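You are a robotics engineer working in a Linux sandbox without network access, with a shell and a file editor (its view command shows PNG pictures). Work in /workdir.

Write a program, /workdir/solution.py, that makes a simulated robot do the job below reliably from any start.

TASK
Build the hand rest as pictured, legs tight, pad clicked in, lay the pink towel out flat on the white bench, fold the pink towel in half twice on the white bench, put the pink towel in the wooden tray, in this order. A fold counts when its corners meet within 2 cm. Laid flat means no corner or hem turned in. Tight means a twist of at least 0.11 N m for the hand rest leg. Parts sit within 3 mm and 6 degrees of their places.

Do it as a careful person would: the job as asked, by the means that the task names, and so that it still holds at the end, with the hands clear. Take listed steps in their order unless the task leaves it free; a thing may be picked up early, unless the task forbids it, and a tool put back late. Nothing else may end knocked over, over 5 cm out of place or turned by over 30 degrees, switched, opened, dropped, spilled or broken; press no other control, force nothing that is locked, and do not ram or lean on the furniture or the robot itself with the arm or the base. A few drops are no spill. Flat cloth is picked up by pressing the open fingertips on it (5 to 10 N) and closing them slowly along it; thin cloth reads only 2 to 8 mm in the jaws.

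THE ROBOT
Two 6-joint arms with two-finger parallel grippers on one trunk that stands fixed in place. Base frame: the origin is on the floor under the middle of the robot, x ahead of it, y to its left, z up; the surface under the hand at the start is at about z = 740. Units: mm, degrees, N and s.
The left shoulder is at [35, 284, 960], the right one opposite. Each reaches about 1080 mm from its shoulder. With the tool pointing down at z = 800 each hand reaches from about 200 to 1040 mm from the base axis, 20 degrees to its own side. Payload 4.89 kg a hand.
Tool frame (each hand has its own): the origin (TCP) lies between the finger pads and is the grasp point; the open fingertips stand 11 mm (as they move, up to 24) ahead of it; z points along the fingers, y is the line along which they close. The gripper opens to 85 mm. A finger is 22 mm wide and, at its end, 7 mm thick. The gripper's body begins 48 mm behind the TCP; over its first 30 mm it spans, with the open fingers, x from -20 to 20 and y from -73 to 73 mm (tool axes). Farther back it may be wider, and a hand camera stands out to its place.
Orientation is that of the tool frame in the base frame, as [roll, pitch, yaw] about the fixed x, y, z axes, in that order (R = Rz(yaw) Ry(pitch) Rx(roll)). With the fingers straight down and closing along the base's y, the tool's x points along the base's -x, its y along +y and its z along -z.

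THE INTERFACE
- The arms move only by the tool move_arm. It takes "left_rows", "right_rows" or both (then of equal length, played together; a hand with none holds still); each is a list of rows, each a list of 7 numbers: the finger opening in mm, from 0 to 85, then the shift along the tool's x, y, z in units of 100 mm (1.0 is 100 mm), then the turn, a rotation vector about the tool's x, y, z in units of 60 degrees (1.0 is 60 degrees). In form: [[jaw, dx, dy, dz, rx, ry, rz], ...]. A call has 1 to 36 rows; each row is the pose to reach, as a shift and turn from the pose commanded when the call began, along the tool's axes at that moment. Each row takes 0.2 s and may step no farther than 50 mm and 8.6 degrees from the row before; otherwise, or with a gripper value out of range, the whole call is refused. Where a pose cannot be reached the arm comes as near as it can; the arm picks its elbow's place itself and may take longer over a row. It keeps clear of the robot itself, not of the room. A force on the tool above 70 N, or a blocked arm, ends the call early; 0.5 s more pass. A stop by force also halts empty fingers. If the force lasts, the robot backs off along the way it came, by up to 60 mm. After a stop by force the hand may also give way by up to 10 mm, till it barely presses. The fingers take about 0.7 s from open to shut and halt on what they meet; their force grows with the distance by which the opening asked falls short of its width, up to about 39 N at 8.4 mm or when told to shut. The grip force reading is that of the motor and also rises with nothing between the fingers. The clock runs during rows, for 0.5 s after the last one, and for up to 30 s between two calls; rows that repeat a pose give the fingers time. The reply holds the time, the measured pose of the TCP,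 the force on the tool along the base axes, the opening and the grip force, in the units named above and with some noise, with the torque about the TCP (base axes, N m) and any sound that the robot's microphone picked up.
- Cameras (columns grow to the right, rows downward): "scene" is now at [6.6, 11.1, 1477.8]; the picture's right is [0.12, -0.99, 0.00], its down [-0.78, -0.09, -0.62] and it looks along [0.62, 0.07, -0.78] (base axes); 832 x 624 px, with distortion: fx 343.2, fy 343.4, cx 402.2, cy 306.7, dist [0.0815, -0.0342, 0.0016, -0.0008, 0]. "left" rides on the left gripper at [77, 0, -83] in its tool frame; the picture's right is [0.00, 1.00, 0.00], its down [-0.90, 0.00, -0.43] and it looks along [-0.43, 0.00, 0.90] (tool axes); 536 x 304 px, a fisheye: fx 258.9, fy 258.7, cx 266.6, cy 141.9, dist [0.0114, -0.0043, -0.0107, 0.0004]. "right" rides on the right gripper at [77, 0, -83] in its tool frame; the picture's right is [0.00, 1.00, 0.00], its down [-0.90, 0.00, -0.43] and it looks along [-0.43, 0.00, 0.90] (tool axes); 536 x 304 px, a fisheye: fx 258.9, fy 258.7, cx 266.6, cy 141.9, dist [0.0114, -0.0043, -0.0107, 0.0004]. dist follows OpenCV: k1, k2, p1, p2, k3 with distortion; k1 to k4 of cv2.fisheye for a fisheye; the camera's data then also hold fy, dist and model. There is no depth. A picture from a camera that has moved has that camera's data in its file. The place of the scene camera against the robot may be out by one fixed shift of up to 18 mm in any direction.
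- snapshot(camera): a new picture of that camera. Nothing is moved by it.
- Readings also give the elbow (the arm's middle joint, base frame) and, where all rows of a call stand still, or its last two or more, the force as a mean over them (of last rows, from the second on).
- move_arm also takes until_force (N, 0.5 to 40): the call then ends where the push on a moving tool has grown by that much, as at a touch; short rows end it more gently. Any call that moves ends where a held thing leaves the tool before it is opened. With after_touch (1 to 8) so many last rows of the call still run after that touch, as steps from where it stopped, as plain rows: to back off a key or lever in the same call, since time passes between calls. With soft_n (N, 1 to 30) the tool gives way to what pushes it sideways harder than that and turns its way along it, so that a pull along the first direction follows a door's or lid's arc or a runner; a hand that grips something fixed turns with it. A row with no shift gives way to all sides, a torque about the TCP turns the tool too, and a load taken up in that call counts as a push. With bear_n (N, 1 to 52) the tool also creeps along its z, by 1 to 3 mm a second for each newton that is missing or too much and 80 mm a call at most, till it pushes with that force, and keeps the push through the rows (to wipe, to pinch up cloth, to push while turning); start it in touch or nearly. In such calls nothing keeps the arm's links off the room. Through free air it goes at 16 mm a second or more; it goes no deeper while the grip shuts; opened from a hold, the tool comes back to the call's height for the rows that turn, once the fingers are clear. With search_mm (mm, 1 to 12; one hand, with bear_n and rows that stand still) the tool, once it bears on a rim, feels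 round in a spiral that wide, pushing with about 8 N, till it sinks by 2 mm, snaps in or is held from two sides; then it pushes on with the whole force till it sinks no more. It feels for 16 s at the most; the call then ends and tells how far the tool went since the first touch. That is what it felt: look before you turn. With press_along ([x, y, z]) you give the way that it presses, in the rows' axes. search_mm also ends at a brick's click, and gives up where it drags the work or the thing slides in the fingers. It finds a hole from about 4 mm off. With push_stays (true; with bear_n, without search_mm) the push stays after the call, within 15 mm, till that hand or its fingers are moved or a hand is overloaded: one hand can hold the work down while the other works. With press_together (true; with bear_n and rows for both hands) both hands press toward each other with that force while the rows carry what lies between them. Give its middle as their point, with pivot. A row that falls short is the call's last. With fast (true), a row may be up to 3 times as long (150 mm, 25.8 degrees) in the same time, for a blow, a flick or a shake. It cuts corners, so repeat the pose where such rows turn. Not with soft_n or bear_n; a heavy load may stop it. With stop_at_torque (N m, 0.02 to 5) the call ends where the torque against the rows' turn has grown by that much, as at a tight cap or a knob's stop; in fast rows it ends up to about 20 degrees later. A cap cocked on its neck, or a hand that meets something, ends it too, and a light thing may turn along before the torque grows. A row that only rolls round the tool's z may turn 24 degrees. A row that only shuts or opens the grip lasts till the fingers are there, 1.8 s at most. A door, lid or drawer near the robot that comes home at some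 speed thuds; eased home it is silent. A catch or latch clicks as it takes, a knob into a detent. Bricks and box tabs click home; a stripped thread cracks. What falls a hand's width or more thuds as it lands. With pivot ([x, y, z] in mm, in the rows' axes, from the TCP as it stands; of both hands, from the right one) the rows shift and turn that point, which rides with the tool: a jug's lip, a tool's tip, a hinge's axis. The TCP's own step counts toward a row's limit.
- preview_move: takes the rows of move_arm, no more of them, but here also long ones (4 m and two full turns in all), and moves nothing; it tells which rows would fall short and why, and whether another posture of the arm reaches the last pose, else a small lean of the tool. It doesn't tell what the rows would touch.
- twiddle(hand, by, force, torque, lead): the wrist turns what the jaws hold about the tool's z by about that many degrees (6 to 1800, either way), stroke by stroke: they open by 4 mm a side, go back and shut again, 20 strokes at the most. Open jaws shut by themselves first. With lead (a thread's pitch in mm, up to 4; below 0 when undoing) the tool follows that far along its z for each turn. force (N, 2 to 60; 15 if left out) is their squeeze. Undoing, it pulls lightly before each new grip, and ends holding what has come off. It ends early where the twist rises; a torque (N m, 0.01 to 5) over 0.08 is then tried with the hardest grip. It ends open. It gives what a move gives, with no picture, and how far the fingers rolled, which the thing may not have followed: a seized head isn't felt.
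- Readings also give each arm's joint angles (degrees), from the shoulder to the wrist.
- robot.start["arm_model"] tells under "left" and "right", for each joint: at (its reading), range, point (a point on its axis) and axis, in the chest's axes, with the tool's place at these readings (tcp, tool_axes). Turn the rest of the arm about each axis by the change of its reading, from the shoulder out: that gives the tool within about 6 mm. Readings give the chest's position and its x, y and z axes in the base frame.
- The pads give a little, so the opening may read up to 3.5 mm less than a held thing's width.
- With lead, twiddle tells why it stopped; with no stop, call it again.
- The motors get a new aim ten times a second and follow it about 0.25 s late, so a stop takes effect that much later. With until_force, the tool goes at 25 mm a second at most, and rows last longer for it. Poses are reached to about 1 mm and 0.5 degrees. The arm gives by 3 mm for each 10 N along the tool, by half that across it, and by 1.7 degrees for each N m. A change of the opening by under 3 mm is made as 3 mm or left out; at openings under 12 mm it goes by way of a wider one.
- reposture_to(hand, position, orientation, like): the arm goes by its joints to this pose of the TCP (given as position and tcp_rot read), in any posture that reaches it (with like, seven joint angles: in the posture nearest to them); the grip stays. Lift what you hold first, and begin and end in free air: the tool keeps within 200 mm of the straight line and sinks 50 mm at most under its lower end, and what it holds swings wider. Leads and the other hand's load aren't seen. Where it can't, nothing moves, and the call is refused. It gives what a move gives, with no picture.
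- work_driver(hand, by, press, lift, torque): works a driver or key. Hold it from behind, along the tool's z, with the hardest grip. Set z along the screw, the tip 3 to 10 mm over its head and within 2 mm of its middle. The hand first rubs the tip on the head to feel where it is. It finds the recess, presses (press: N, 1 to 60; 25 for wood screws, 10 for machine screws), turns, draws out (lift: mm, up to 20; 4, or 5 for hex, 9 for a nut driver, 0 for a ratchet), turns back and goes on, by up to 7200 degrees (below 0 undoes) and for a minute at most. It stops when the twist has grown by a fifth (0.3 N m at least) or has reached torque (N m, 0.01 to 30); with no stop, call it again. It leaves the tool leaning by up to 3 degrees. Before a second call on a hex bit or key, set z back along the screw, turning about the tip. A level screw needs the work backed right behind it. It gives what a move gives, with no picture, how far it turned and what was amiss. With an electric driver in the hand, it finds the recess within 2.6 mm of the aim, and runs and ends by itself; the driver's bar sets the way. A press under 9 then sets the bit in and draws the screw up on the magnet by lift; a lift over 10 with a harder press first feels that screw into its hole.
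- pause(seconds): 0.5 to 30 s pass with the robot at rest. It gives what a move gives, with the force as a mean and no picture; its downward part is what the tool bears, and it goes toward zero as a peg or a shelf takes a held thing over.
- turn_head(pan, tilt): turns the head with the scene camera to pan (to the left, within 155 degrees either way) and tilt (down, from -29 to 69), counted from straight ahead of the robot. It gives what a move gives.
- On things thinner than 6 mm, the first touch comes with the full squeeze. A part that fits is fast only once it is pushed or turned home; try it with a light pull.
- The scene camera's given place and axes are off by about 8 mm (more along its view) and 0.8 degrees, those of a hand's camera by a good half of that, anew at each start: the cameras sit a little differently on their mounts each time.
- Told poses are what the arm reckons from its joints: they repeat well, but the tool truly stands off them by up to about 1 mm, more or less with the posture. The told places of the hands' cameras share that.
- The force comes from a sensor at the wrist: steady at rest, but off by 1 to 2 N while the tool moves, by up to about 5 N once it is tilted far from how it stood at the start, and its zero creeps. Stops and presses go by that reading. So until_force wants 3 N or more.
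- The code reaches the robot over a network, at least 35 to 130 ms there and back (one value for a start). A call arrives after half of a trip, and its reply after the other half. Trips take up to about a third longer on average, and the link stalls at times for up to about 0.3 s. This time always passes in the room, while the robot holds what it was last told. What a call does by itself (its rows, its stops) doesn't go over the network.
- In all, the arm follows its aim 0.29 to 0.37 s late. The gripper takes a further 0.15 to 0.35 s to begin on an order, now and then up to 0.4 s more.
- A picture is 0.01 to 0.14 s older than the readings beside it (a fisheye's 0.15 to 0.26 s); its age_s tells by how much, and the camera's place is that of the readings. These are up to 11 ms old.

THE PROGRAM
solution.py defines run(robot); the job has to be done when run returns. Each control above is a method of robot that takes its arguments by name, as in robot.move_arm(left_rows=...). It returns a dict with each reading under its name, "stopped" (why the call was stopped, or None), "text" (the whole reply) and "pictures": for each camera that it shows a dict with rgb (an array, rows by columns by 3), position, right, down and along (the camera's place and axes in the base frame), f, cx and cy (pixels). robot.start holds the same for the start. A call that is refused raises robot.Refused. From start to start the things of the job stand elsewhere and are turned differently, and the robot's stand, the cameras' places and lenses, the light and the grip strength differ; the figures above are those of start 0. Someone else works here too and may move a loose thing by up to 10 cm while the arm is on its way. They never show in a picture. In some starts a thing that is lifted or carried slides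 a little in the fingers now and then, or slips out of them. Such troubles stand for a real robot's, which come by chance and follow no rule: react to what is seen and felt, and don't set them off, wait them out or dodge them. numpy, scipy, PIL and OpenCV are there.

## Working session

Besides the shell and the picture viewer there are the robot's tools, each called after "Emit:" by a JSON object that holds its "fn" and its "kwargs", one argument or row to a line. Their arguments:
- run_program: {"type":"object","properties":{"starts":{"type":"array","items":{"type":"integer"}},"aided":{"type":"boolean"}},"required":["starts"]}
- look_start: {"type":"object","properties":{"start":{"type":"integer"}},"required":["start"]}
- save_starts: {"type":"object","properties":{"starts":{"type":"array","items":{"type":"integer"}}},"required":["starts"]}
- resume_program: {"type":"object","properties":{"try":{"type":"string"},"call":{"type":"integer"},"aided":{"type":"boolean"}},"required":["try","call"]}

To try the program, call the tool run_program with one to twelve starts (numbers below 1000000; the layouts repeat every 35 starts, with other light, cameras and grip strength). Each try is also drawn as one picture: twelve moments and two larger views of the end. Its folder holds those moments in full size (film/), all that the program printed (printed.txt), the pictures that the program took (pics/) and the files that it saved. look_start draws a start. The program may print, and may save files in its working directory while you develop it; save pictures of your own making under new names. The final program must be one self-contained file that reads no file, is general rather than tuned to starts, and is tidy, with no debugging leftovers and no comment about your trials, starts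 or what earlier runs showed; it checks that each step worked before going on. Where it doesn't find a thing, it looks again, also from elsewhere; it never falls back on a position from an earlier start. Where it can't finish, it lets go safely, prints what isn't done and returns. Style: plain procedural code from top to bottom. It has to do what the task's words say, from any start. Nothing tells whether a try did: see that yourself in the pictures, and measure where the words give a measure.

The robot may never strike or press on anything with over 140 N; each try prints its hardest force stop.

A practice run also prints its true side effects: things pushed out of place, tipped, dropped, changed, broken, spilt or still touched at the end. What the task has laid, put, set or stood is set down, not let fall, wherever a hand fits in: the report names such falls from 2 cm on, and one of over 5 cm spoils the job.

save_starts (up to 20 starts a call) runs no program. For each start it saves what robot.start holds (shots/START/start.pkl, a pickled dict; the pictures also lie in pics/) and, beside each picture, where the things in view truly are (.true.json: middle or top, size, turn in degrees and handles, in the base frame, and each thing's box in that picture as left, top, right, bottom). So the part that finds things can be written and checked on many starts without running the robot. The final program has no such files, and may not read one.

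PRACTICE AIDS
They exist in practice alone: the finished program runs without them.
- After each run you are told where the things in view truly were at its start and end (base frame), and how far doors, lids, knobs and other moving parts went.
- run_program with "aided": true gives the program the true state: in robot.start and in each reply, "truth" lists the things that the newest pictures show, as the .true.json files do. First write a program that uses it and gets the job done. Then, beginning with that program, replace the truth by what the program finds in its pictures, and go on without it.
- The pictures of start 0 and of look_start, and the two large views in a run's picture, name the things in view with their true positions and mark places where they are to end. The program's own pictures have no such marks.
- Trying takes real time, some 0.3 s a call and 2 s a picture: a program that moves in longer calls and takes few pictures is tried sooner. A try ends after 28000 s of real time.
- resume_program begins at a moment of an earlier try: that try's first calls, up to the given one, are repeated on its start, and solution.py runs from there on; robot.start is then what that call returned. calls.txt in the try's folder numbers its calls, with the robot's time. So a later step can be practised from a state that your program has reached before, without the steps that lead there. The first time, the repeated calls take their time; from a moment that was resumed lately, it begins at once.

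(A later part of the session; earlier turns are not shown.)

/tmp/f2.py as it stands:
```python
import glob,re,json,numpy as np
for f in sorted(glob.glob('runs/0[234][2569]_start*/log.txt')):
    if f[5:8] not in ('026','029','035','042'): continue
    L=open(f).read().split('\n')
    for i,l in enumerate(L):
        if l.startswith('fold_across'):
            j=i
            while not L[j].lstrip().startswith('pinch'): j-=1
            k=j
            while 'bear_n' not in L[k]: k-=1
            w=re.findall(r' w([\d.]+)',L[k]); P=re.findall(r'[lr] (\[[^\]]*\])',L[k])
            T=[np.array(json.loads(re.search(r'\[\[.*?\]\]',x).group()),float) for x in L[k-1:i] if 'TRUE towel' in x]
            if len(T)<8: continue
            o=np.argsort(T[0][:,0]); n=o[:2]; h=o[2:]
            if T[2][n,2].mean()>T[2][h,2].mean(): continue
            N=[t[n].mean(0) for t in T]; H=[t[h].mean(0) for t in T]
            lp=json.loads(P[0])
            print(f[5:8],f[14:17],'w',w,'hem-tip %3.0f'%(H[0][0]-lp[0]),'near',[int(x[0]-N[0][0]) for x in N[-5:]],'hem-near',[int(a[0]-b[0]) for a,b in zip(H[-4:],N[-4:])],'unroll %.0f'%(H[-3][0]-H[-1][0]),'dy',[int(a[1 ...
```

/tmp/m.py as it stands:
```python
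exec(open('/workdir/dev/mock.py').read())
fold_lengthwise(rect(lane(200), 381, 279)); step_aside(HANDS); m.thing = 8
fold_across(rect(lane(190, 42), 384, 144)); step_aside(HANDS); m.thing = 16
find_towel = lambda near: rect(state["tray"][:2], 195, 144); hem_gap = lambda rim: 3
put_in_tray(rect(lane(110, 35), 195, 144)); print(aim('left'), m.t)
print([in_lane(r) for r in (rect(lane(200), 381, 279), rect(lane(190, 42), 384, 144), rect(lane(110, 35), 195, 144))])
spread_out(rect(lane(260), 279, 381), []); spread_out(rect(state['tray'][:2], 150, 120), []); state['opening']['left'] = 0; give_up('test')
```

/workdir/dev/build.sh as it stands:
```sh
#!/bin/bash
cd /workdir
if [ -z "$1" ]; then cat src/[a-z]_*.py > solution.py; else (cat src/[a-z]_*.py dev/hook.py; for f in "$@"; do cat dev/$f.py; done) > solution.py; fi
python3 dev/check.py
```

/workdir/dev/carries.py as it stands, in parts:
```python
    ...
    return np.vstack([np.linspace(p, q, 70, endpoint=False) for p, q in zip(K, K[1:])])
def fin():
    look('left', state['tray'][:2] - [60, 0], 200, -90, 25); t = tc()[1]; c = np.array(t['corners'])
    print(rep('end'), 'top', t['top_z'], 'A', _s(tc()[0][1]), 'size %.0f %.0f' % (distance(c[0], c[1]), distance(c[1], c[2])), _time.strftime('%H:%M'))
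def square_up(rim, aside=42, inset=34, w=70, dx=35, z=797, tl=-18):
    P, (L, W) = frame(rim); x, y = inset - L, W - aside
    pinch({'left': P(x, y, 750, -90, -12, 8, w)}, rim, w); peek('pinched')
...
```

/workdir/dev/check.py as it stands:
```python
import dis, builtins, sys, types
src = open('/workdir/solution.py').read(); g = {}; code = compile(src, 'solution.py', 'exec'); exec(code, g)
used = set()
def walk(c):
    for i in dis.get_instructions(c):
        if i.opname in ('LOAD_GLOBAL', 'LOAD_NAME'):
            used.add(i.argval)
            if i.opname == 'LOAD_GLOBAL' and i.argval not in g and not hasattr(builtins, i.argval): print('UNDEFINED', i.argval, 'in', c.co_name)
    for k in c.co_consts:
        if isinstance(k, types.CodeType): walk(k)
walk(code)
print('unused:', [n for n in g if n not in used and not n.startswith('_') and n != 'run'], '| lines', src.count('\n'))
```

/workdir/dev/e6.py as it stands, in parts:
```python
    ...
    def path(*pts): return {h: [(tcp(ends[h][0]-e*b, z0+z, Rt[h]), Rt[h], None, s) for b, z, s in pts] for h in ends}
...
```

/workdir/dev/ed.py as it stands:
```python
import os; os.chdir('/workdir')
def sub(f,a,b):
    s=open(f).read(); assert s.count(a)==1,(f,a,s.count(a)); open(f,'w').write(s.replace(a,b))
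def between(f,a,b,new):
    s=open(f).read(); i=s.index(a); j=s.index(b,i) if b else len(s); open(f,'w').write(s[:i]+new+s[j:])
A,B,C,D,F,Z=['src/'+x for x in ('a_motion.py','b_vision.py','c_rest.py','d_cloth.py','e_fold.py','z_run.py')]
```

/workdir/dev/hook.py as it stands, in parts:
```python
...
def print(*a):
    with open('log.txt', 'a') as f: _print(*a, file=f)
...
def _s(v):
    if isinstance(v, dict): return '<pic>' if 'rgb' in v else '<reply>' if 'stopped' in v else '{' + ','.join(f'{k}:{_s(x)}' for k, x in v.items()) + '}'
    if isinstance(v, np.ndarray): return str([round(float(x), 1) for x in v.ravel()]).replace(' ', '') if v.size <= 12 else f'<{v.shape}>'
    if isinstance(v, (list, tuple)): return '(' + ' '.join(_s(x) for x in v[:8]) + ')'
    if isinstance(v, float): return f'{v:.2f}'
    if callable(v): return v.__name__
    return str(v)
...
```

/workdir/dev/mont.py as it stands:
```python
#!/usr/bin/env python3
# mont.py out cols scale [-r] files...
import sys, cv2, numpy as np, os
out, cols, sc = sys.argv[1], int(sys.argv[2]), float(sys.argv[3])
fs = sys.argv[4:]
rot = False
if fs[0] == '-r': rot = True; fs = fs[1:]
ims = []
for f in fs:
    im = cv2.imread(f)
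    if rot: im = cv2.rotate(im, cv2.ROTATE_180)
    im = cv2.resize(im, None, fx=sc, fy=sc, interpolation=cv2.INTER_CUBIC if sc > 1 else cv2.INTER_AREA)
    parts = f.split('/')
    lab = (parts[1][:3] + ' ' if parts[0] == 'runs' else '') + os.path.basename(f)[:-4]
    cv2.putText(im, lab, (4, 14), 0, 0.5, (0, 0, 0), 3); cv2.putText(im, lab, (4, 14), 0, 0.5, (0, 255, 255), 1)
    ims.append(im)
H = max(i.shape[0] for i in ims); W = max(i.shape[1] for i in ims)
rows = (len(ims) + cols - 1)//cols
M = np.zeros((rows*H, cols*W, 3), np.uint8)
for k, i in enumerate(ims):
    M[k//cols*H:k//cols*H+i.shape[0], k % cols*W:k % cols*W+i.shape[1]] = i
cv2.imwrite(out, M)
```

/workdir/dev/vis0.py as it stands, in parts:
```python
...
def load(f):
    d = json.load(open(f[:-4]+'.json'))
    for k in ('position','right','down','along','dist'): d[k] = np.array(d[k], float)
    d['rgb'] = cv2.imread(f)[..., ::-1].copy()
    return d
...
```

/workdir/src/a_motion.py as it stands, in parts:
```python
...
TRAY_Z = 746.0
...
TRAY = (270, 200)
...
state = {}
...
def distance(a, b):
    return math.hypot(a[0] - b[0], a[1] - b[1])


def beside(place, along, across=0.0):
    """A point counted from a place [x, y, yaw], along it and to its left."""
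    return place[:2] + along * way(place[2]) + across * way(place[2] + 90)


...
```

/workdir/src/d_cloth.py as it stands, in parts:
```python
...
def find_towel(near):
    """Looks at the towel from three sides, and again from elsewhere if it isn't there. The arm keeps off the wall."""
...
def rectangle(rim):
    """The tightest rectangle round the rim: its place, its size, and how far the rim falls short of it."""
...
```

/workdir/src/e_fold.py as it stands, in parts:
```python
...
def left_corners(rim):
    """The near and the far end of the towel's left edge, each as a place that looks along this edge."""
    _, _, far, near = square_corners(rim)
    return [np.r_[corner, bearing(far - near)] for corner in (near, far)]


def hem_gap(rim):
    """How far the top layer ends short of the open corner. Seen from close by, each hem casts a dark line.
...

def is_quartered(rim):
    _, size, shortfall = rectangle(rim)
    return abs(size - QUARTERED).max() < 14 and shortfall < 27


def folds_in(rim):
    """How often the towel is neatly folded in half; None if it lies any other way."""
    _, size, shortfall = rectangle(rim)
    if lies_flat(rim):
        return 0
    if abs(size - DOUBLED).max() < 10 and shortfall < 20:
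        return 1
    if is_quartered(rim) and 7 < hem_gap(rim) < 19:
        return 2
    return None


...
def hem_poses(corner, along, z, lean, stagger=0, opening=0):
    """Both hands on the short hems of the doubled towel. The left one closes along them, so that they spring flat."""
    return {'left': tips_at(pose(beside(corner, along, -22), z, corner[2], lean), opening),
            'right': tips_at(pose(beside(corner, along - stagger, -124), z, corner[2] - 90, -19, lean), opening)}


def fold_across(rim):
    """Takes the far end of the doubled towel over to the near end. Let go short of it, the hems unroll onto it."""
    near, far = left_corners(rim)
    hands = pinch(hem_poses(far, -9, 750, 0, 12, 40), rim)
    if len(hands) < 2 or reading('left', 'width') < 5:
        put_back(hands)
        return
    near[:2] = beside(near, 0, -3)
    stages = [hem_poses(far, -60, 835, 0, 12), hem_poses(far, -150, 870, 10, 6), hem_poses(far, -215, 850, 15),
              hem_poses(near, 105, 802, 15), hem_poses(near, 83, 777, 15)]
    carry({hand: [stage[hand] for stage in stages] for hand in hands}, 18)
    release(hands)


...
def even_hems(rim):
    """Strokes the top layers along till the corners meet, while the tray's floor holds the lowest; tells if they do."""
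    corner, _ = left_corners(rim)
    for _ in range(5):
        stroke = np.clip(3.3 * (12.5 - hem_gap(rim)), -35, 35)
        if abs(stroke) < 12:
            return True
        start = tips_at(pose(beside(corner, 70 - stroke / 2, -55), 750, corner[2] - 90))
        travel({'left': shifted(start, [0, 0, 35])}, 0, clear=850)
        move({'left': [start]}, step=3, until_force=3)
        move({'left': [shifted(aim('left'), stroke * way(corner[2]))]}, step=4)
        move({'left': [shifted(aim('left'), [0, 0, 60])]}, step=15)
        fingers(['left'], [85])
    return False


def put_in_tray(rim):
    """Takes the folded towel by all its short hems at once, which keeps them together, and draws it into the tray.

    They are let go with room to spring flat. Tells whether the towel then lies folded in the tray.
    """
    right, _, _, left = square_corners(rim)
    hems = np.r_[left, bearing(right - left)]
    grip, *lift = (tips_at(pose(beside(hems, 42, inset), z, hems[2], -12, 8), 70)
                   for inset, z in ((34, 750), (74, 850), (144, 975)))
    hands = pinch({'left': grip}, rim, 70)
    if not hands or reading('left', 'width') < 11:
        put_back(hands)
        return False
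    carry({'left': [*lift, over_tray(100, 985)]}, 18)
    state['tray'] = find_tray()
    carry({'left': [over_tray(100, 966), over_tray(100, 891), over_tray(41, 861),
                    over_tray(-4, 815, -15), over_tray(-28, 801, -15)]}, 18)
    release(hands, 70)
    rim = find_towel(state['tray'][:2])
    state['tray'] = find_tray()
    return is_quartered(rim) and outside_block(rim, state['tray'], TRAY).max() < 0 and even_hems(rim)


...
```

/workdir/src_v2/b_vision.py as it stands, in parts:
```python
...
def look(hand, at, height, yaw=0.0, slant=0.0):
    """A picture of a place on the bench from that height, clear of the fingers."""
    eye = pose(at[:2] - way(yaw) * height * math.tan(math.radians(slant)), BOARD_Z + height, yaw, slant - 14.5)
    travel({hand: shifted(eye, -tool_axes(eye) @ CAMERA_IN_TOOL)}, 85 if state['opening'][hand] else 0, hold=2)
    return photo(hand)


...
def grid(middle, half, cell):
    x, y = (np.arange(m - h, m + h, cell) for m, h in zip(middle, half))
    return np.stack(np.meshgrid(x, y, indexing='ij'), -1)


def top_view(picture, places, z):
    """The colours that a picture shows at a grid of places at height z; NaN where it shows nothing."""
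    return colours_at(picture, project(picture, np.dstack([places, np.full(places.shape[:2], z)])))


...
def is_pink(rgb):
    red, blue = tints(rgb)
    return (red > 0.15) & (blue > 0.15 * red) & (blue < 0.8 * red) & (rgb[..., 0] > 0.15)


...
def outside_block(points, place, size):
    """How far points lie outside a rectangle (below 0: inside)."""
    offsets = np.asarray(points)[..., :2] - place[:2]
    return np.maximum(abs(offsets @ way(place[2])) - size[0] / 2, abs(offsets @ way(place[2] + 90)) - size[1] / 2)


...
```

```bash
cd /workdir; sed -i "s/0\[234\]\[2569\]_start/044_start/; s/not in ('026','029','035','042')/not in ('044',)/" /tmp/f2.py; python3 /tmp/f2.py; grep -n "bear_n" runs/029_start144/log.txt | tail -9 | cut -c1-160; cat > /tmp/tr.py <<'E'
import glob,re,json,numpy as np,sys
for f in sorted(glob.glob('runs/04[24]_start*/log.txt')):
    L=open(f).read().split('\n')
    for i,l in enumerate(L):
        if l.lstrip().startswith('pinch') and l.rstrip().endswith('70) -> (left)'):
            p=json.loads(re.search(r'left:(\[[^\]]*\])',l).group(1)); a=np.radians(p[3]+90); R=np.array([[np.cos(a),np.sin(a),0],[-np.sin(a),np.cos(a),0],[0,0,1]])
            k=i
            while 'bear_n' not in L[k]: k-=1
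            g=lambda x:np.array(json.loads(re.search(r'\[\[.*?\]\]',x).group()),float)
            j=k
            while 'until_force' not in L[j]: j-=1
            u=j
            while 'snap' not in L[j]: j-=1
            while 'TRUE towel' not in L[j]: j-=1
            T0=g(L[j]); o=np.argsort(T0[:,2]); T=[g(x) for x in L[k:i+40] if 'TRUE towel' in x]
            res=[x for x in L[i:] if 'RESULT' in x and 'TR' in x][0]
            J=lambda v:json.dumps(np.round(v).astype(int).tolist()).replace(' ','')
            print(f[5:8],f[14:17],re.findall(r' w([\d.]+)',L[k])[0],'before',J(((T0[o]-p[:3])@R.T)[:,0]),'held',J(((T[0][o]-p[:3])@R.T)[:,[0,2]]),'z',re.search(r'l \[[^\]]*,([\d.]+)\]',L[u]).group(1),re.search(r'l \[[^\]]*,([\d.]+)\]',L[k]).group(1),re.search(r'\[\[.*\]\]',res).group())
E
python3 /tmp/tr.py
```

```text
044 280 w ['7.9', '4.8'] hem-tip  -0 near [2, 2, -6, -9, -9] hem-near [95, 82, 83, 77] unroll 8 dy [-10, 11, 14]
044 280 w ['8.4', '7.9'] hem-tip   4 near [2, 2, -2, -2, -2] hem-near [98, 81, 82, 1] unroll 79 dy [-10, 4, 0]
044 281 w ['6.7', '6.4'] hem-tip  -0 near [3, 3, -5, -6, -6] hem-near [92, 79, 82, 69] unroll 11 dy [-11, 3, 7]
044 284 w ['6.3', '7.2'] hem-tip   6 near [4, 4, 0, 0, 0] hem-near [93, 76, 72, -5] unroll 82 dy [-7, 3, 2]
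044 285 w ['9.2', '8.7'] hem-tip   7 near [1, 1, -2, -2, -2] hem-near [100, 80, 79, -3] unroll 83 dy [-9, 6, 1]
044 287 w ['8.4', '4.3'] hem-tip   8 near [2, 2, -2, -3, -3] hem-near [101, 83, 86, 7] unroll 78 dy [-10, 9, 6]
044 287 w ['9.6', '6.8'] hem-tip   8 near [5, 3, -7, -11, -11] hem-near [98, 86, 91, -1] unroll 90 dy [-5, 9, 3]
044 289 w ['7.3', '5.9'] hem-tip   7 near [1, 0, -11, -13, -13] hem-near [101, 90, 91, 78] unroll 14 dy [-8, 13, 15]
044 289 w ['8.0', '4.9'] hem-tip   3 near [2, 2, -6, -7, -7] hem-near [98, 85, 84, 82] unroll 4 dy [-11, 7, 9]
044 290 w ['8.1', '7.8'] hem-tip   4 near [1, -1, -12, -12, -12] hem-near [98, 88, 89, 0] unroll 88 dy [-3, 10, -3]
044 292 w ['9.2', '4.8'] hem-tip   0 near [0, 0, -8, -10, -10] hem-near [100, 87, 90, 80] unroll 10 dy [5, 19, 31]
044 294 w ['8.8', '6.8'] hem-tip   8 near [6, 5, -1, -2, -3] hem-near [94, 80, 81, -6] unroll 88 dy [-6, 10, 2]
044 295 w ['8.0', '7.7'] hem-tip   3 near [2, 2, -6, -7, -7] hem-near [95, 81, 82, 1] unroll 82 dy [-7, 6, 3]
044 296 w ['7.2', '10.8'] hem-tip   3 near [4, 3, -3, -3, -3] hem-near [92, 77, 75, -4] unroll 82 dy [-12, 3, -9]
044 298 w ['10.4', '10.8'] hem-tip   5 near [4, 4, -3, -4, -4] hem-near [98, 83, 88, 5] unroll 80 dy [-9, 2, -2]
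322:      #281 t754 {'bear_n': 6} l [693.0,171.1,769.7] F[1.7,-0.3,6.5] w5.9 r [677.9,66.4,767.5] F[0.0,0.3,6.4] w6.3 
344:      #299 t793 {'bear_n': 6} l [700.7,170.1,769.2] F[1.0,-0.3,5.5] w4.1 r [686.9,63.8,766.5] F[-1.7,-1.9,6.5] w0.0 
366:      #317 t831 {'bear_n': 6} l [701.6,187.2,769.3] F[-0.6,-0.7,5.9] w6.3 r [694.0,81.5,766.9] F[-0.3,0.5,7.3] w0.0 
387:      #336 t869 {'bear_n': 6} l [714.2,116.3,769.9] F[1.2,-0.5,6.2] w6.7 r [357.3,162.5,770.4] F[-0.3,-0.3,6.1] w4.4 
418:      #362 t918 {'bear_n': 6} l [457.6,176.8,767.1] F[-0.9,0.9,6.7] w4.1 r [383.3,2.3,770.4] F[1.6,-0.4,6.0] w3.3 
447:      #386 t961 {'bear_n': 6} l [694.9,207.0,767.6] F[-1.2,-1.2,6.4] w3.7 r [693.0,-17.1,769.9] F[-0.8,0.2,5.6] w8.5 
476:      #409 t1003 {'bear_n': 6} l [684.1,105.3,767.6] F[-0.8,1.4,6.4] w4.4 r [346.5,95.5,767.9] F[0.8,1.3,7.3] w4.4 
503:      #430 t1043 {'bear_n': 6} l [691.8,165.9,770.3] F[1.3,-2.4,6.1] w7.0 r [676.1,61.3,768.9] F[0.1,2.8,8.3] w4.1 
534:      #453 t1084 {'bear_n': 6} l [348.4,133.0,774.0] F[3.7,0.7,10.8] w15.5 
042 247 12.3 before [-16,-16,-31,-18] held [[-27,18],[-13,29],[-23,25],[-10,67]] z 765.7 774.6 [[-16,3,0],[-25,2,2],[-17,0,13]]
042 248 13.6 before [-5,-10,-30,-25] held [[-4,24],[-10,31],[-17,20],[-10,46]] z 765.9 773.9 [[-16,-3,0],[-26,1,0],[-25,-2,10]]
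042 251 14.0 before [-26,-31,-32,-21] held [[-14,12],[-18,23],[-25,39],[24,75]] z 766.5 773.5 [[3,6,1],[-2,12,24],[13,9,34]]
042 253 17.6 before [-21,-25,-30,-12] held [[-9,18],[-12,23],[-22,31],[4,65]] z 766.4 773.1 [[-15,-5,0],[-11,3,9],[6,5,17]]
042 256 15.0 before [-21,-30,-21,-14] held [[-16,12],[-18,19],[4,70],[19,67]] z 766.1 774.4 [[-14,-5,1],[3,1,19],[10,-4,22]]Traceback (most recent call last):
  File "/tmp/tr.py", line 16, in <module>
    res=[x for x in L[i:] if 'RESULT' in x and 'TR' in x][0]
        ~~~~~~~~~~~~~~~~~~~~~~~~~~~~~~~~~~~~~~~~~~~~~~~~~^^^
IndexError: list index out of range
```

```bash
cd /workdir; sed -i "s/res=\[x for x in L\[i:\] if 'RESULT' in x and 'TR' in x\]\[0\]/res=([x for x in L[i:] if 'RESULT' in x and 'TR' in x]+['[[none]]'])[0]/" /tmp/tr.py; python3 /tmp/tr.py | tail -14; cat > /tmp/hp.py <<'E'
import sys,re,glob,json,numpy as np
# list hem_gap pictures of a run: left pictures from about 175 mm height
for r in sys.argv[1:]:
    calls=open(r+'/calls.txt').read().split('\n')
    for c in calls:
        if 'snapshot' in c:
            n=int(re.match(r'\s*(\d+)',c).group(1)); f=f'{r}/pics/{n:03d}_left'
            try: j=json.load(open(f+'.json'))
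            except: continue
            if 910<j['position'][2]<932: print(f+'.png')
E
head -5 runs/044_start280/calls.txt | cut -c1-200; python3 /tmp/hp.py runs/044_start280 runs/044_start290
```

```text
042 256 15.0 before [-21,-30,-21,-14] held [[-16,12],[-18,19],[4,70],[19,67]] z 766.1 774.4 [[-14,-5,1],[3,1,19],[10,-4,22]]
042 258 11.2 before [-12,-18,-29,-15] held [[-13,18],[-12,33],[-21,38],[16,72]] z 766.1 773.8 [[none]]
042 264 14.8 before [-7,-14,-30,-26] held [[-7,25],[-11,32],[-19,23],[-16,49]] z 765.9 774.2 [[-13,0,0],[-20,8,2],[-15,3,13]]
042 265 13.6 before [-17,-22,-29,-15] held [[-25,18],[-19,25],[-26,33],[18,72]] z 766.3 773.2 [[-9,3,3],[-8,3,10],[7,1,23]]
042 270 15.3 before [-26,-33,-27,-17] held [[-4,19],[-13,21],[1,70],[17,70]] z 766.8 773.6 [[-12,-6,1],[9,6,16],[16,3,21]]
042 275 15.7 before [-24,-28,-30,-16] held [[-13,7],[-16,20],[-16,32],[19,75]] z 765.7 774.3 [[-23,-1,6],[-18,4,19],[-1,2,44]]
044 280 15.2 before [-23,-25,-30,-15] held [[-14,9],[-14,24],[-17,33],[18,76]] z 766.0 773.1 [[-23,10,6],[-17,15,17],[0,12,39]]
044 284 15.9 before [-12,-15,-28,-8] held [[-14,22],[-7,33],[-17,33],[9,66]] z 765.9 773.7 [[-7,1,3],[-11,8,7],[6,12,16]]
044 285 16.0 before [-19,-24,-29,-19] held [[-24,15],[-12,27],[-22,37],[21,79]] z 765.8 773.3 [[-9,3,2],[-7,11,7],[5,12,20]]
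044 287 14.8 before [-21,-23,-31,-14] held [[-11,23],[-13,28],[-23,35],[10,71]] z 766.6 774.3 [[-11,-6,3],[-13,0,9],[1,3,19]]
044 290 14.8 before [-20,-23,-28,-17] held [[-15,10],[-21,27],[-24,38],[7,74]] z 766.2 773.5 [[-10,9,2],[-5,8,11],[8,7,24]]
044 294 15.2 before [-16,-17,-29,-16] held [[-15,14],[-13,21],[-21,26],[-2,71]] z 766.1 773.9 [[-9,-3,4],[-14,-3,10],[1,-3,19]]
044 295 15.2 before [-24,-25,-30,-15] held [[-9,21],[-14,25],[-26,34],[14,69]] z 766.3 774.2 [[-11,0,2],[-8,11,13],[8,13,21]]
044 298 15.2 before [-28,-30,-31,-17] held [[-13,14],[-20,26],[-22,37],[23,73]] z 766.4 773.8 [[-4,1,5],[4,1,12],[20,0,23]]
1 1.1 s pause
2 4.5 s move_arm
3 5.8 s turn_head
4 5.8 s snapshot
5 9.8 s move_arm
runs/044_start280/pics/207_left.png
runs/044_start290/pics/198_left.png
```

```bash
cd /workdir; cat > dev/hp.py <<'E'
import sys,glob,json,numpy as np
for r in sys.argv[1:]:
    last=None
    for f in sorted(glob.glob(r+'/pics/*_left.json')):
        j=json.load(open(f)); j=j.get('camera',j)
        ok=917<j['position'][2]<925 and abs(j['along'][2]+0.766)<0.3 and abs(np.degrees(np.arccos(-j['along'][2]))-20)<2.5
        if ok and not last: print(f[:-4]+'png')
        last=ok
E
fs=$(python3 dev/hp.py runs/044_start280 | tail -5 | head -3; python3 dev/hp.py runs/044_start290 | tail -5 | head -3; for s in 284 285 294; do python3 dev/hp.py runs/044_start$s | tail -1; done); echo $fs; python3 dev/mont.py w/m.png 3 1.2 $fs; awk '/70\) -> \(left\)/{f=1} f{print} /RESULT TR/{if(f) exit}' runs/044_start280/log.txt | grep TRUE | cut -c1-150
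```

```text
      TRUE towel [[419,143,854],[422,143,845],[424,129,831],[456,129,897]] [897.0, 0.16]
      TRUE towel [[490,151,980],[493,152,970],[494,138,956],[527,137,1022]] [1022.0, 0.1]
      TRUE towel [[595,537,999],[597,538,990],[599,524,975],[642,531,1036]] [1036.0, 0.1]
      TRUE towel [[595,537,999],[597,538,990],[599,524,975],[642,531,1036]] [1036.0, 0.09]
      TRUE towel [[597,540,981],[599,540,971],[601,526,957],[644,533,1017]] [1017.0, 0.1]
      TRUE towel [[597,540,907],[598,540,897],[601,526,883],[643,533,943]] [943.0, 0.1]
      TRUE towel [[541,522,876],[542,523,867],[545,509,852],[587,515,913]] [913.0, 0.15]
      TRUE towel [[500,508,836],[499,508,826],[498,493,807],[557,505,858]] [861.0, 0.19]
      TRUE towel [[477,501,822],[477,501,813],[475,486,793],[535,499,844]] [847.0, 0.2]
      TRUE towel [[418,487,766],[415,480,755],[440,481,749],[435,492,788]] [788.0, 0.27]Traceback (most recent call last):
  File "/workdir/dev/mont.py", line 7, in <module>
    if fs[0] == '-r': rot = True; fs = fs[1:]
       ~~^^^
IndexError: list index out of range
```

View /workdir/w/m.png

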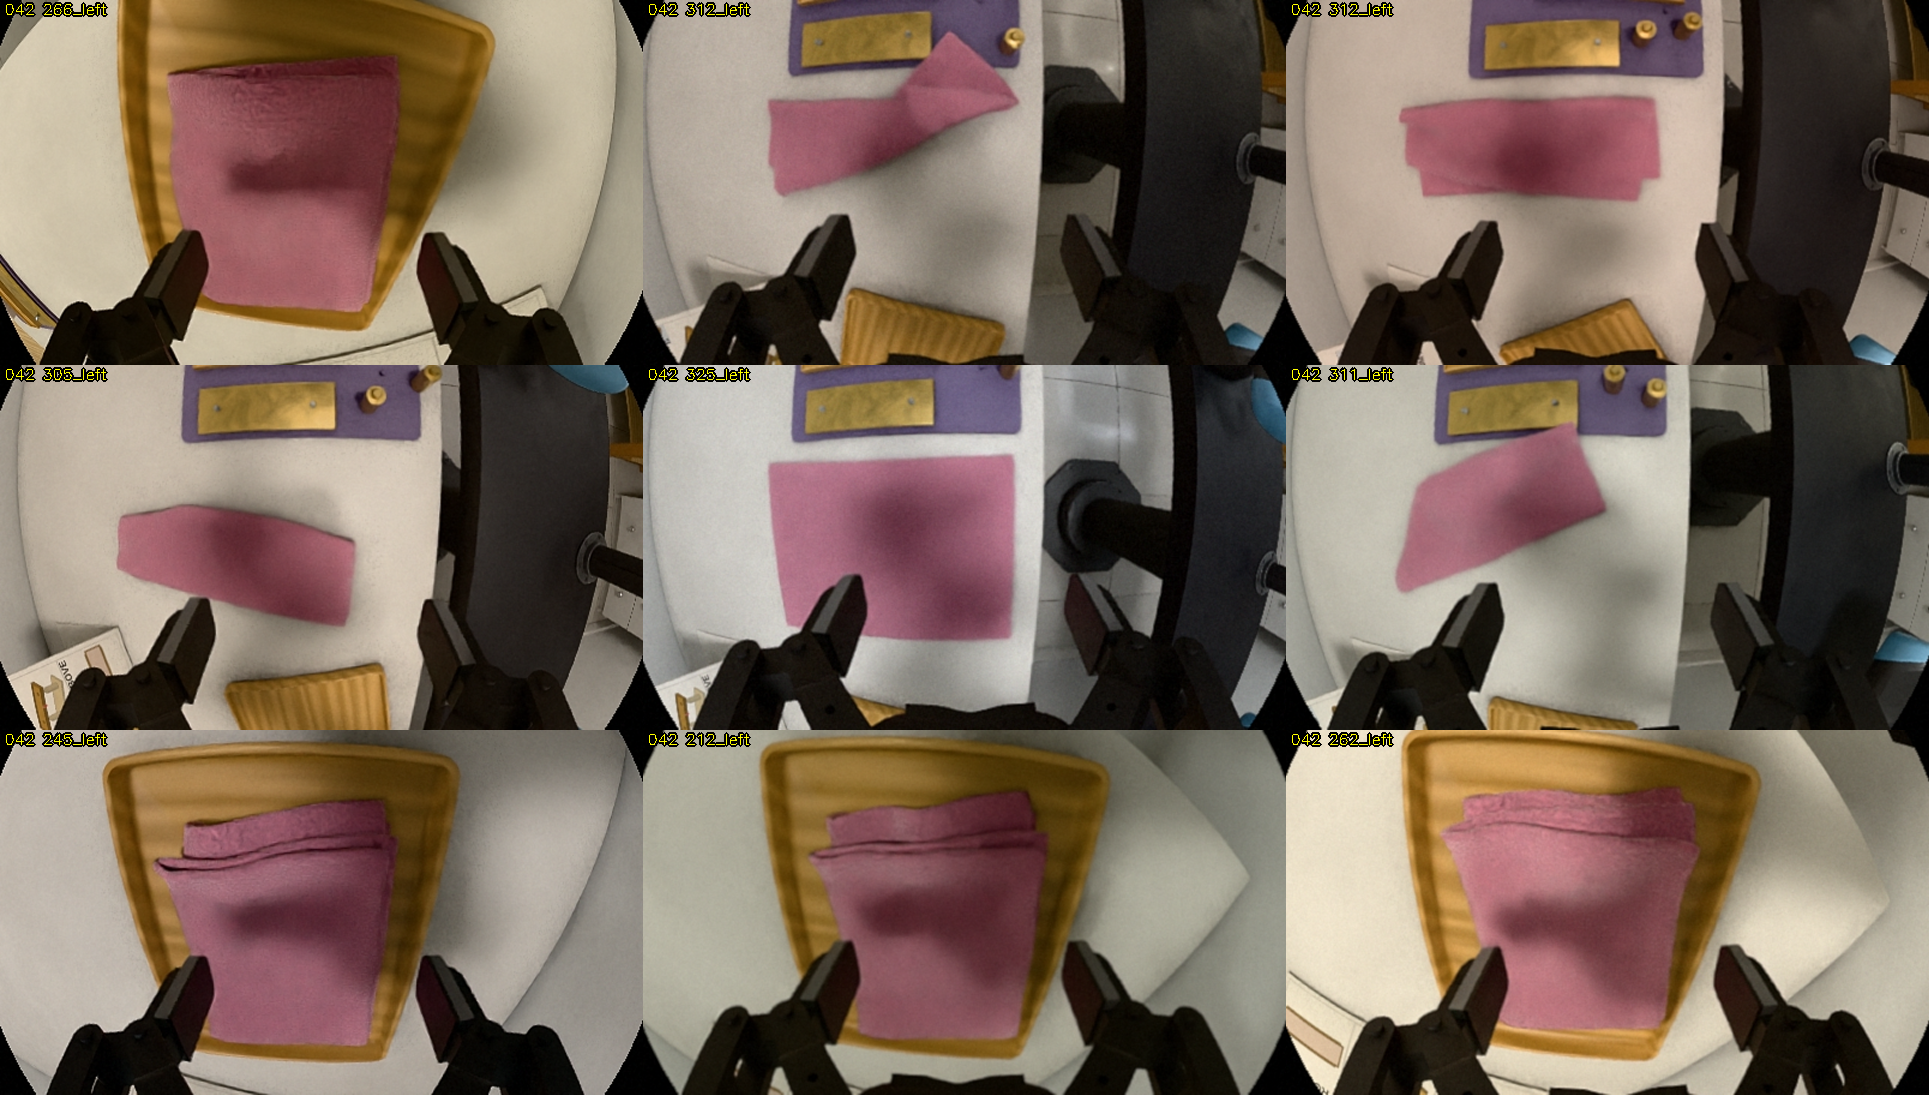

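```bash
cd /workdir; f=$(ls runs/044_start284/pics/*left.json | tail -1); cat $f | tr -d ' \n' | cut -c1-400; echo; cat > dev/hp.py <<'E'
import sys,glob,json,numpy as np
for r in sys.argv[1:]:
    out=[]; last=None
    for f in sorted(glob.glob(r+'/pics/*_left.json')):
        j=json.load(open(f)); j=j.get('camera',j)
        ok=908<j['position'][2]<934 and abs(np.degrees(np.arccos(-j['along'][2]))-20)<3 and j['along'][0]<0
        if ok and last: out[-1]=f[:-4]+'png'
        elif ok: out.append(f[:-4]+'png')
        last=ok
    print('\n'.join(out))
E
python3 dev/hp.py runs/044_start280 runs/044_start284
```

```text
{"position":[376.1,566.5,921.5],"right":[0.2881,0.9576,0.0002],"down":[0.8218,-0.2474,0.5132],"along":[0.4915,-0.1477,-0.8583],"f":258.9,"cx":266.6,"cy":141.9,"fy":258.7,"dist":[0.0114,-0.0043,-0.0107,0.0004],"model":"fisheye","age_s":0.184}
```

```bash
cd /workdir; sed -i "s/-20)<3 and j\['along'\]\[0\]<0/-31)<2/" dev/hp.py; fs=$(python3 dev/hp.py runs/044_start280 | tail -5 | head -3; python3 dev/hp.py runs/044_start290 | tail -5 | head -3; for s in 284 285 294; do python3 dev/hp.py runs/044_start$s | tail -1; done); echo $fs; python3 dev/mont.py w/m.png 3 1.1 $fs
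```

```text
runs/044_start280/pics/207_left.png runs/044_start280/pics/372_left.png runs/044_start280/pics/430_left.png runs/044_start290/pics/160_left.png runs/044_start290/pics/222_left.png runs/044_start284/pics/186_left.png runs/044_start285/pics/218_left.png runs/044_start294/pics/184_left.png
```

View /workdir/w/m.png

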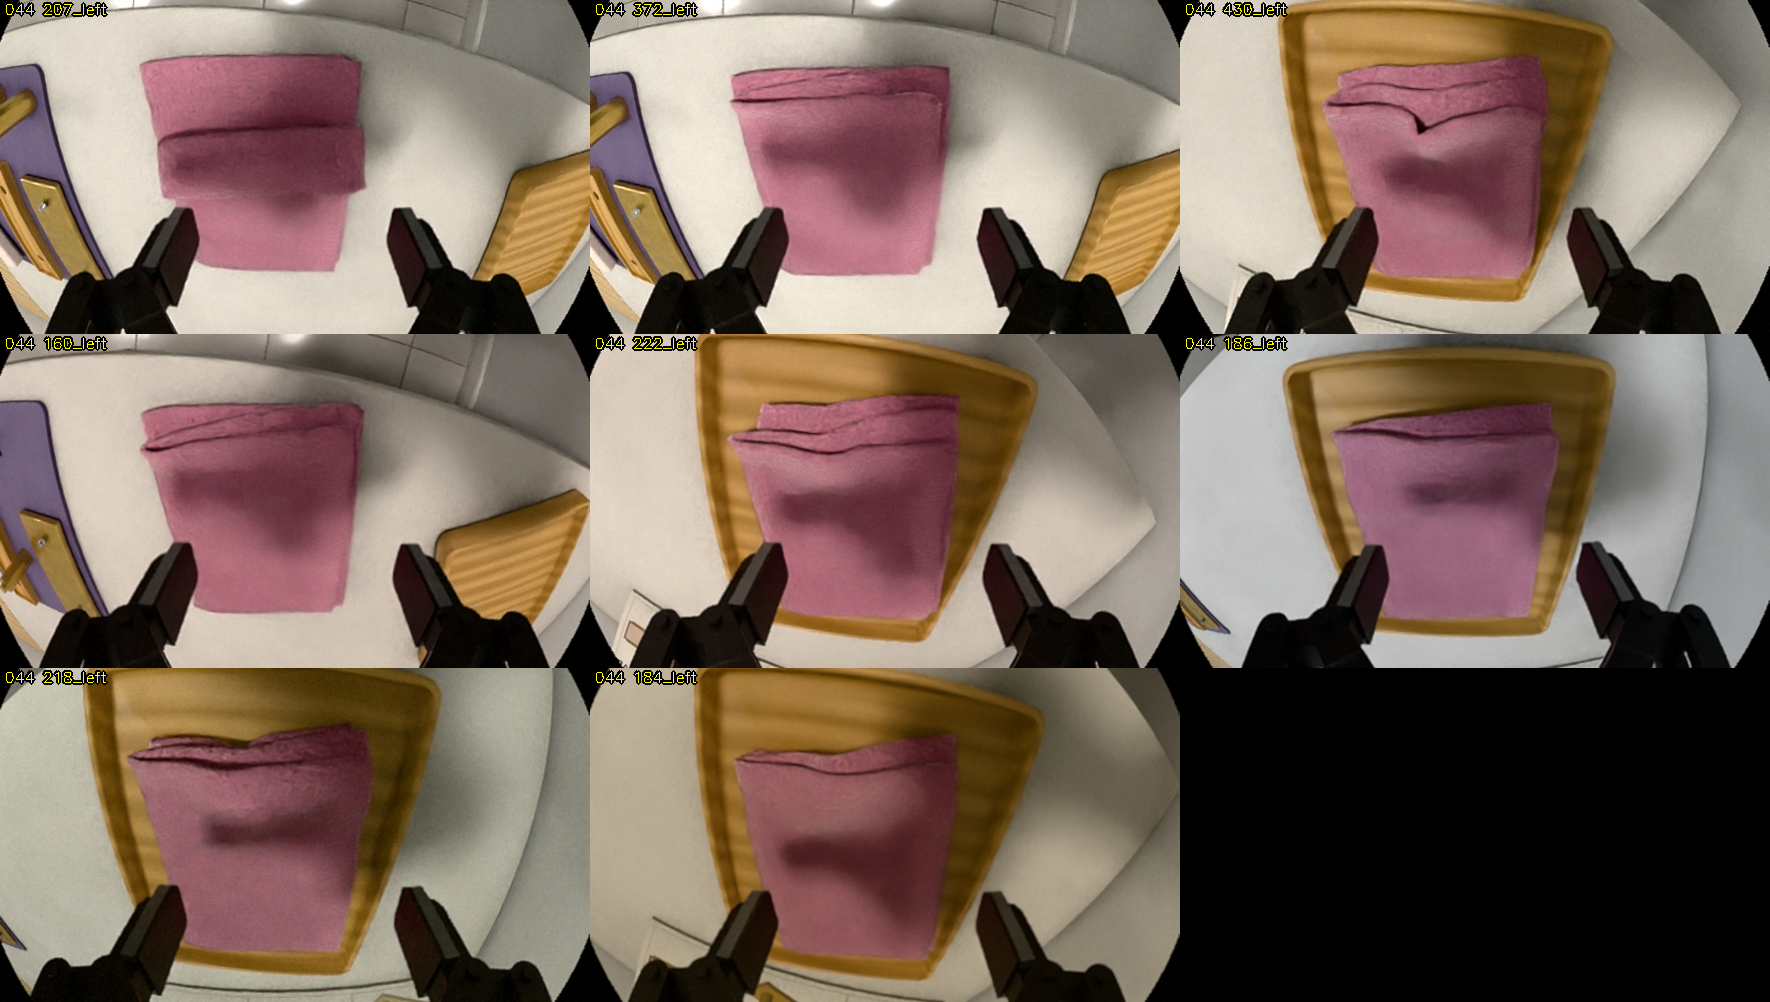

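```bash
cd /workdir; python3 - <<'E'
import sys; sys.path.insert(0,'dev')
from ed import *
sub(F,"hem_poses(far, -9, 750, 0, 12, 40)","hem_poses(far, -7, 750, 0, 15, 40)")
sub(F,"hem_poses(near, 83, 777, 15)","hem_poses(near, 76, 772, 15)")
sub(F,"""        stroke = np.clip(3.3 * (12.5 - hem_gap(rim)), -35, 35)
        if abs(stroke) < 12:
            return True
""","""        gap = hem_gap(rim)
        if 5 < gap < 15:
            return True
        stroke = max(1.6 * (10 - gap), -35)
""")
sub(F,'''def is_quartered(rim):''','''def corner_height(rim):
    """How high the open corner stands, by how much of the tray it hides. A hem that is tucked under props it up."""
    corner, _ = left_corners(rim)
    picture = look('left', beside(corner, 25), 140, corner[2] + 90, 38)
    along, across = np.split(grid((27, 60), (10, 60), 1), 2, -1)
    hidden = is_pink(top_view(picture, beside(corner, along, across), TRAY_Z)).sum(1).max()
    return (picture['position'][2] - TRAY_Z) * hidden / (hidden + distance(picture['position'], beside(corner, 25)))


def is_quartered(rim):''')
s=open('dev/carries.py').read()
s+='''
def fin():
    rim = find_towel(state['tray'][:2]); h = corner_height(rim); g = hem_gap(rim); t = tc()[1]
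    print(rep('end'), 'top', t['top_z'], 'height %.0f gap %.0f' % (h, g), _s(rectangle.__wrapped__(rim)[1]), _time.strftime('%H:%M'))
'''
open('dev/carries.py','w').write(s)
E
bash dev/Q "hem_to_tray(rim, w=60, inset=28, end=-34, z=801, tl=-15)"
```

```text
 lines 1263
```

Emit:
{"fn": "resume_program", "kwargs": {
  "try": "029_start174",
  "call": 282,
  "aided": true
}}

```text
start 174: the program ran to its end; ended at 791 s after 28 calls; force stops 0; side effects: none; picture: runs/045_start174/film.png
truly, at the start (base frame, mm): hand rest deck middle [545.0, -247.0, 754.0], turned 0.0 degrees; hand rest leg middle [354.0, -295.0, 780.0], turned -7.0 degrees; hand rest leg middle [374.0, -138.0, 780.0], turned -148.0 degrees; wrist pad middle [594.0, -387.0, 761.0], turned -8.0 degrees; pink towel middle [519.0, 76.0, 768.0], its own corners [[433.0, 141.0, 743.0], [558.0, 82.0, 742.0], [485.0, -42.0, 743.0], [520.0, 197.0, 743.0]], 20% lying open; white bench top [695.0, 90.0, 740.0], turned 90.0 degrees; wooden tray top [484.0, 389.0, 746.0], turned -82.0 degrees; purple work board middle [500.0, -245.0, 747.0], turned -90.0 degrees; leaflet middle [814.0, 441.0, 873.0], turned -97.0 degrees; hand rest base middle [545.0, -153.0, 756.0], turned 0.0 degrees; wooden tray middle [484.0, 389.0, 754.0], turned -82.0 degrees
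truly, at the end (base frame, mm): hand rest deck middle [544.0, -153.0, 825.0], turned 0.0 degrees; hand rest leg middle [609.0, -153.0, 792.0], turned -4.0 degrees; hand rest leg middle [479.0, -153.0, 792.0], turned -145.0 degrees; wrist pad middle [544.0, -153.0, 843.0], turned 0.0 degrees; pink towel middle [476.0, 386.0, 759.0], its own corners [[380.0, 427.0, 769.0], [369.0, 417.0, 750.0], [364.0, 418.0, 756.0], [366.0, 421.0, 763.0]], 26% lying open; white bench top [695.0, 90.0, 740.0], turned 90.0 degrees; wooden tray top [484.0, 389.0, 746.0], turned -82.0 degrees; wooden tray middle [484.0, 389.0, 754.0], turned -82.0 degrees; purple work board middle [500.0, -245.0, 747.0], turned -90.0 degrees; hand rest base middle [544.0, -153.0, 756.0], turned 0.0 degrees; leaflet middle [814.0, 441.0, 873.0], turned -97.0 degrees
```

```bash
cd /workdir; bash dev/N; bash dev/Q "hem_to_tray(rim, end=-50, z=770, tl=15)"
```

```text
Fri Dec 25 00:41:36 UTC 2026
# runs/045_start174
hem_to_tray(rim, w=60, inset=28, end=-34, z=801, tl=-15)
   pinched    w16.7 from tip [[-4,31,-10],[-15,34,-5],[-22,29,-6],[-8,23,50]]
   laid       w16.4 from tip [[-10,28,-11],[-16,34,-1],[-21,28,1],[17,20,51]]
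released       spread 18 [[-5,2,6],[-2,4,13],[12,8,19]] top 783.0
end            spread 18 [[-5,2,6],[-2,4,13],[12,8,19]] top 783.0 height 33 gap 18 [187.2,132.3] 00:40
319 325 334 337 339 341 344 346 348  lines 1263
```

Emit:
{"fn": "resume_program", "kwargs": {
  "try": "029_start174",
  "call": 282,
  "aided": true
}}

```text
start 174: the program ran to its end; ended at 793 s after 28 calls; force stops 0; side effects: none; picture: runs/046_start174/film.png
truly, at the start (base frame, mm): hand rest deck middle [545.0, -247.0, 754.0], turned 0.0 degrees; hand rest leg middle [354.0, -295.0, 780.0], turned -7.0 degrees; hand rest leg middle [374.0, -138.0, 780.0], turned -148.0 degrees; wrist pad middle [594.0, -387.0, 761.0], turned -8.0 degrees; pink towel middle [519.0, 76.0, 768.0], its own corners [[433.0, 141.0, 743.0], [558.0, 82.0, 742.0], [485.0, -42.0, 743.0], [520.0, 197.0, 743.0]], 20% lying open; white bench top [695.0, 90.0, 740.0], turned 90.0 degrees; wooden tray top [484.0, 389.0, 746.0], turned -82.0 degrees; purple work board middle [500.0, -245.0, 747.0], turned -90.0 degrees; leaflet middle [814.0, 441.0, 873.0], turned -97.0 degrees; hand rest base middle [545.0, -153.0, 756.0], turned 0.0 degrees; wooden tray middle [484.0, 389.0, 754.0], turned -82.0 degrees
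truly, at the end (base frame, mm): hand rest deck middle [544.0, -153.0, 825.0], turned 0.0 degrees; hand rest leg middle [609.0, -153.0, 792.0], turned -4.0 degrees; hand rest leg middle [479.0, -153.0, 792.0], turned -145.0 degrees; wrist pad middle [544.0, -153.0, 843.0], turned 0.0 degrees; pink towel middle [474.0, 383.0, 762.0], its own corners [[387.0, 427.0, 783.0], [400.0, 422.0, 749.0], [390.0, 431.0, 754.0], [378.0, 425.0, 760.0]], 24% lying open; white bench top [695.0, 90.0, 740.0], turned 90.0 degrees; wooden tray top [484.0, 389.0, 746.0], turned -82.0 degrees; wooden tray middle [484.0, 389.0, 754.0], turned -82.0 degrees; purple work board middle [500.0, -245.0, 747.0], turned -90.0 degrees; leaflet middle [814.0, 441.0, 873.0], turned -97.0 degrees; hand rest base middle [544.0, -153.0, 756.0], turned 0.0 degrees
```

```bash
cd /workdir; bash dev/N
```

```text
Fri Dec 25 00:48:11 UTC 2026
# runs/046_start174
hem_to_tray(rim, end=-50, z=770, tl=15)
   pinched    w18.0 from tip [[-4,30,-9],[-14,34,-5],[-21,29,-7],[-19,27,22]]
   laid       w17.6 from tip [[0,30,-13],[-10,35,-8],[-17,31,-10],[-19,30,19]]
released       spread 22 [[-9,10,5],[-21,6,11],[-12,7,34]] top 794.0
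end            spread 22 [[-9,10,5],[-21,6,11],[-12,7,34]] top 794.0 height 61 gap 4 [177.8,130.0] 00:47
319 325 334 337 339 342 344 346 348 
```

```bash
cd /workdir; python3 dev/mont.py w/m.png 2 1.3 runs/045_start174/pics/344_left.png runs/046_start174/pics/344_left.png runs/045_start174/pics/346_left.png runs/046_start174/pics/346_left.png; python3 - <<'E'
import sys; sys.path.insert(0,'dev')
from ed import *
sub(F,"7 < hem_gap(rim) < 19","7 < hem_gap(rim) < 17.5")
sub(F,"if 5 < gap < 15:","if 5 < gap < 16:")
sub(F,"max(1.6 * (10 - gap), -35)","max(1.6 * (11 - gap), -35)")
sub(F,"""    return is_quartered(rim) and outside_block(rim, state['tray'], TRAY).max() < 0 and even_hems(rim)""",
"""    inside = outside_block(rim, state['tray'], TRAY).max() < 0
    return inside and is_quartered(rim) and corner_height(rim) < 48 and even_hems(rim)""")
E
bash dev/build.sh; python3 /tmp/m.py 2>&1 | tail -2
```

```text
unused: [] | lines 1103
  File "<string>", line 221, in photo
AttributeError: 'Mock' object has no attribute 'snapshot'
```

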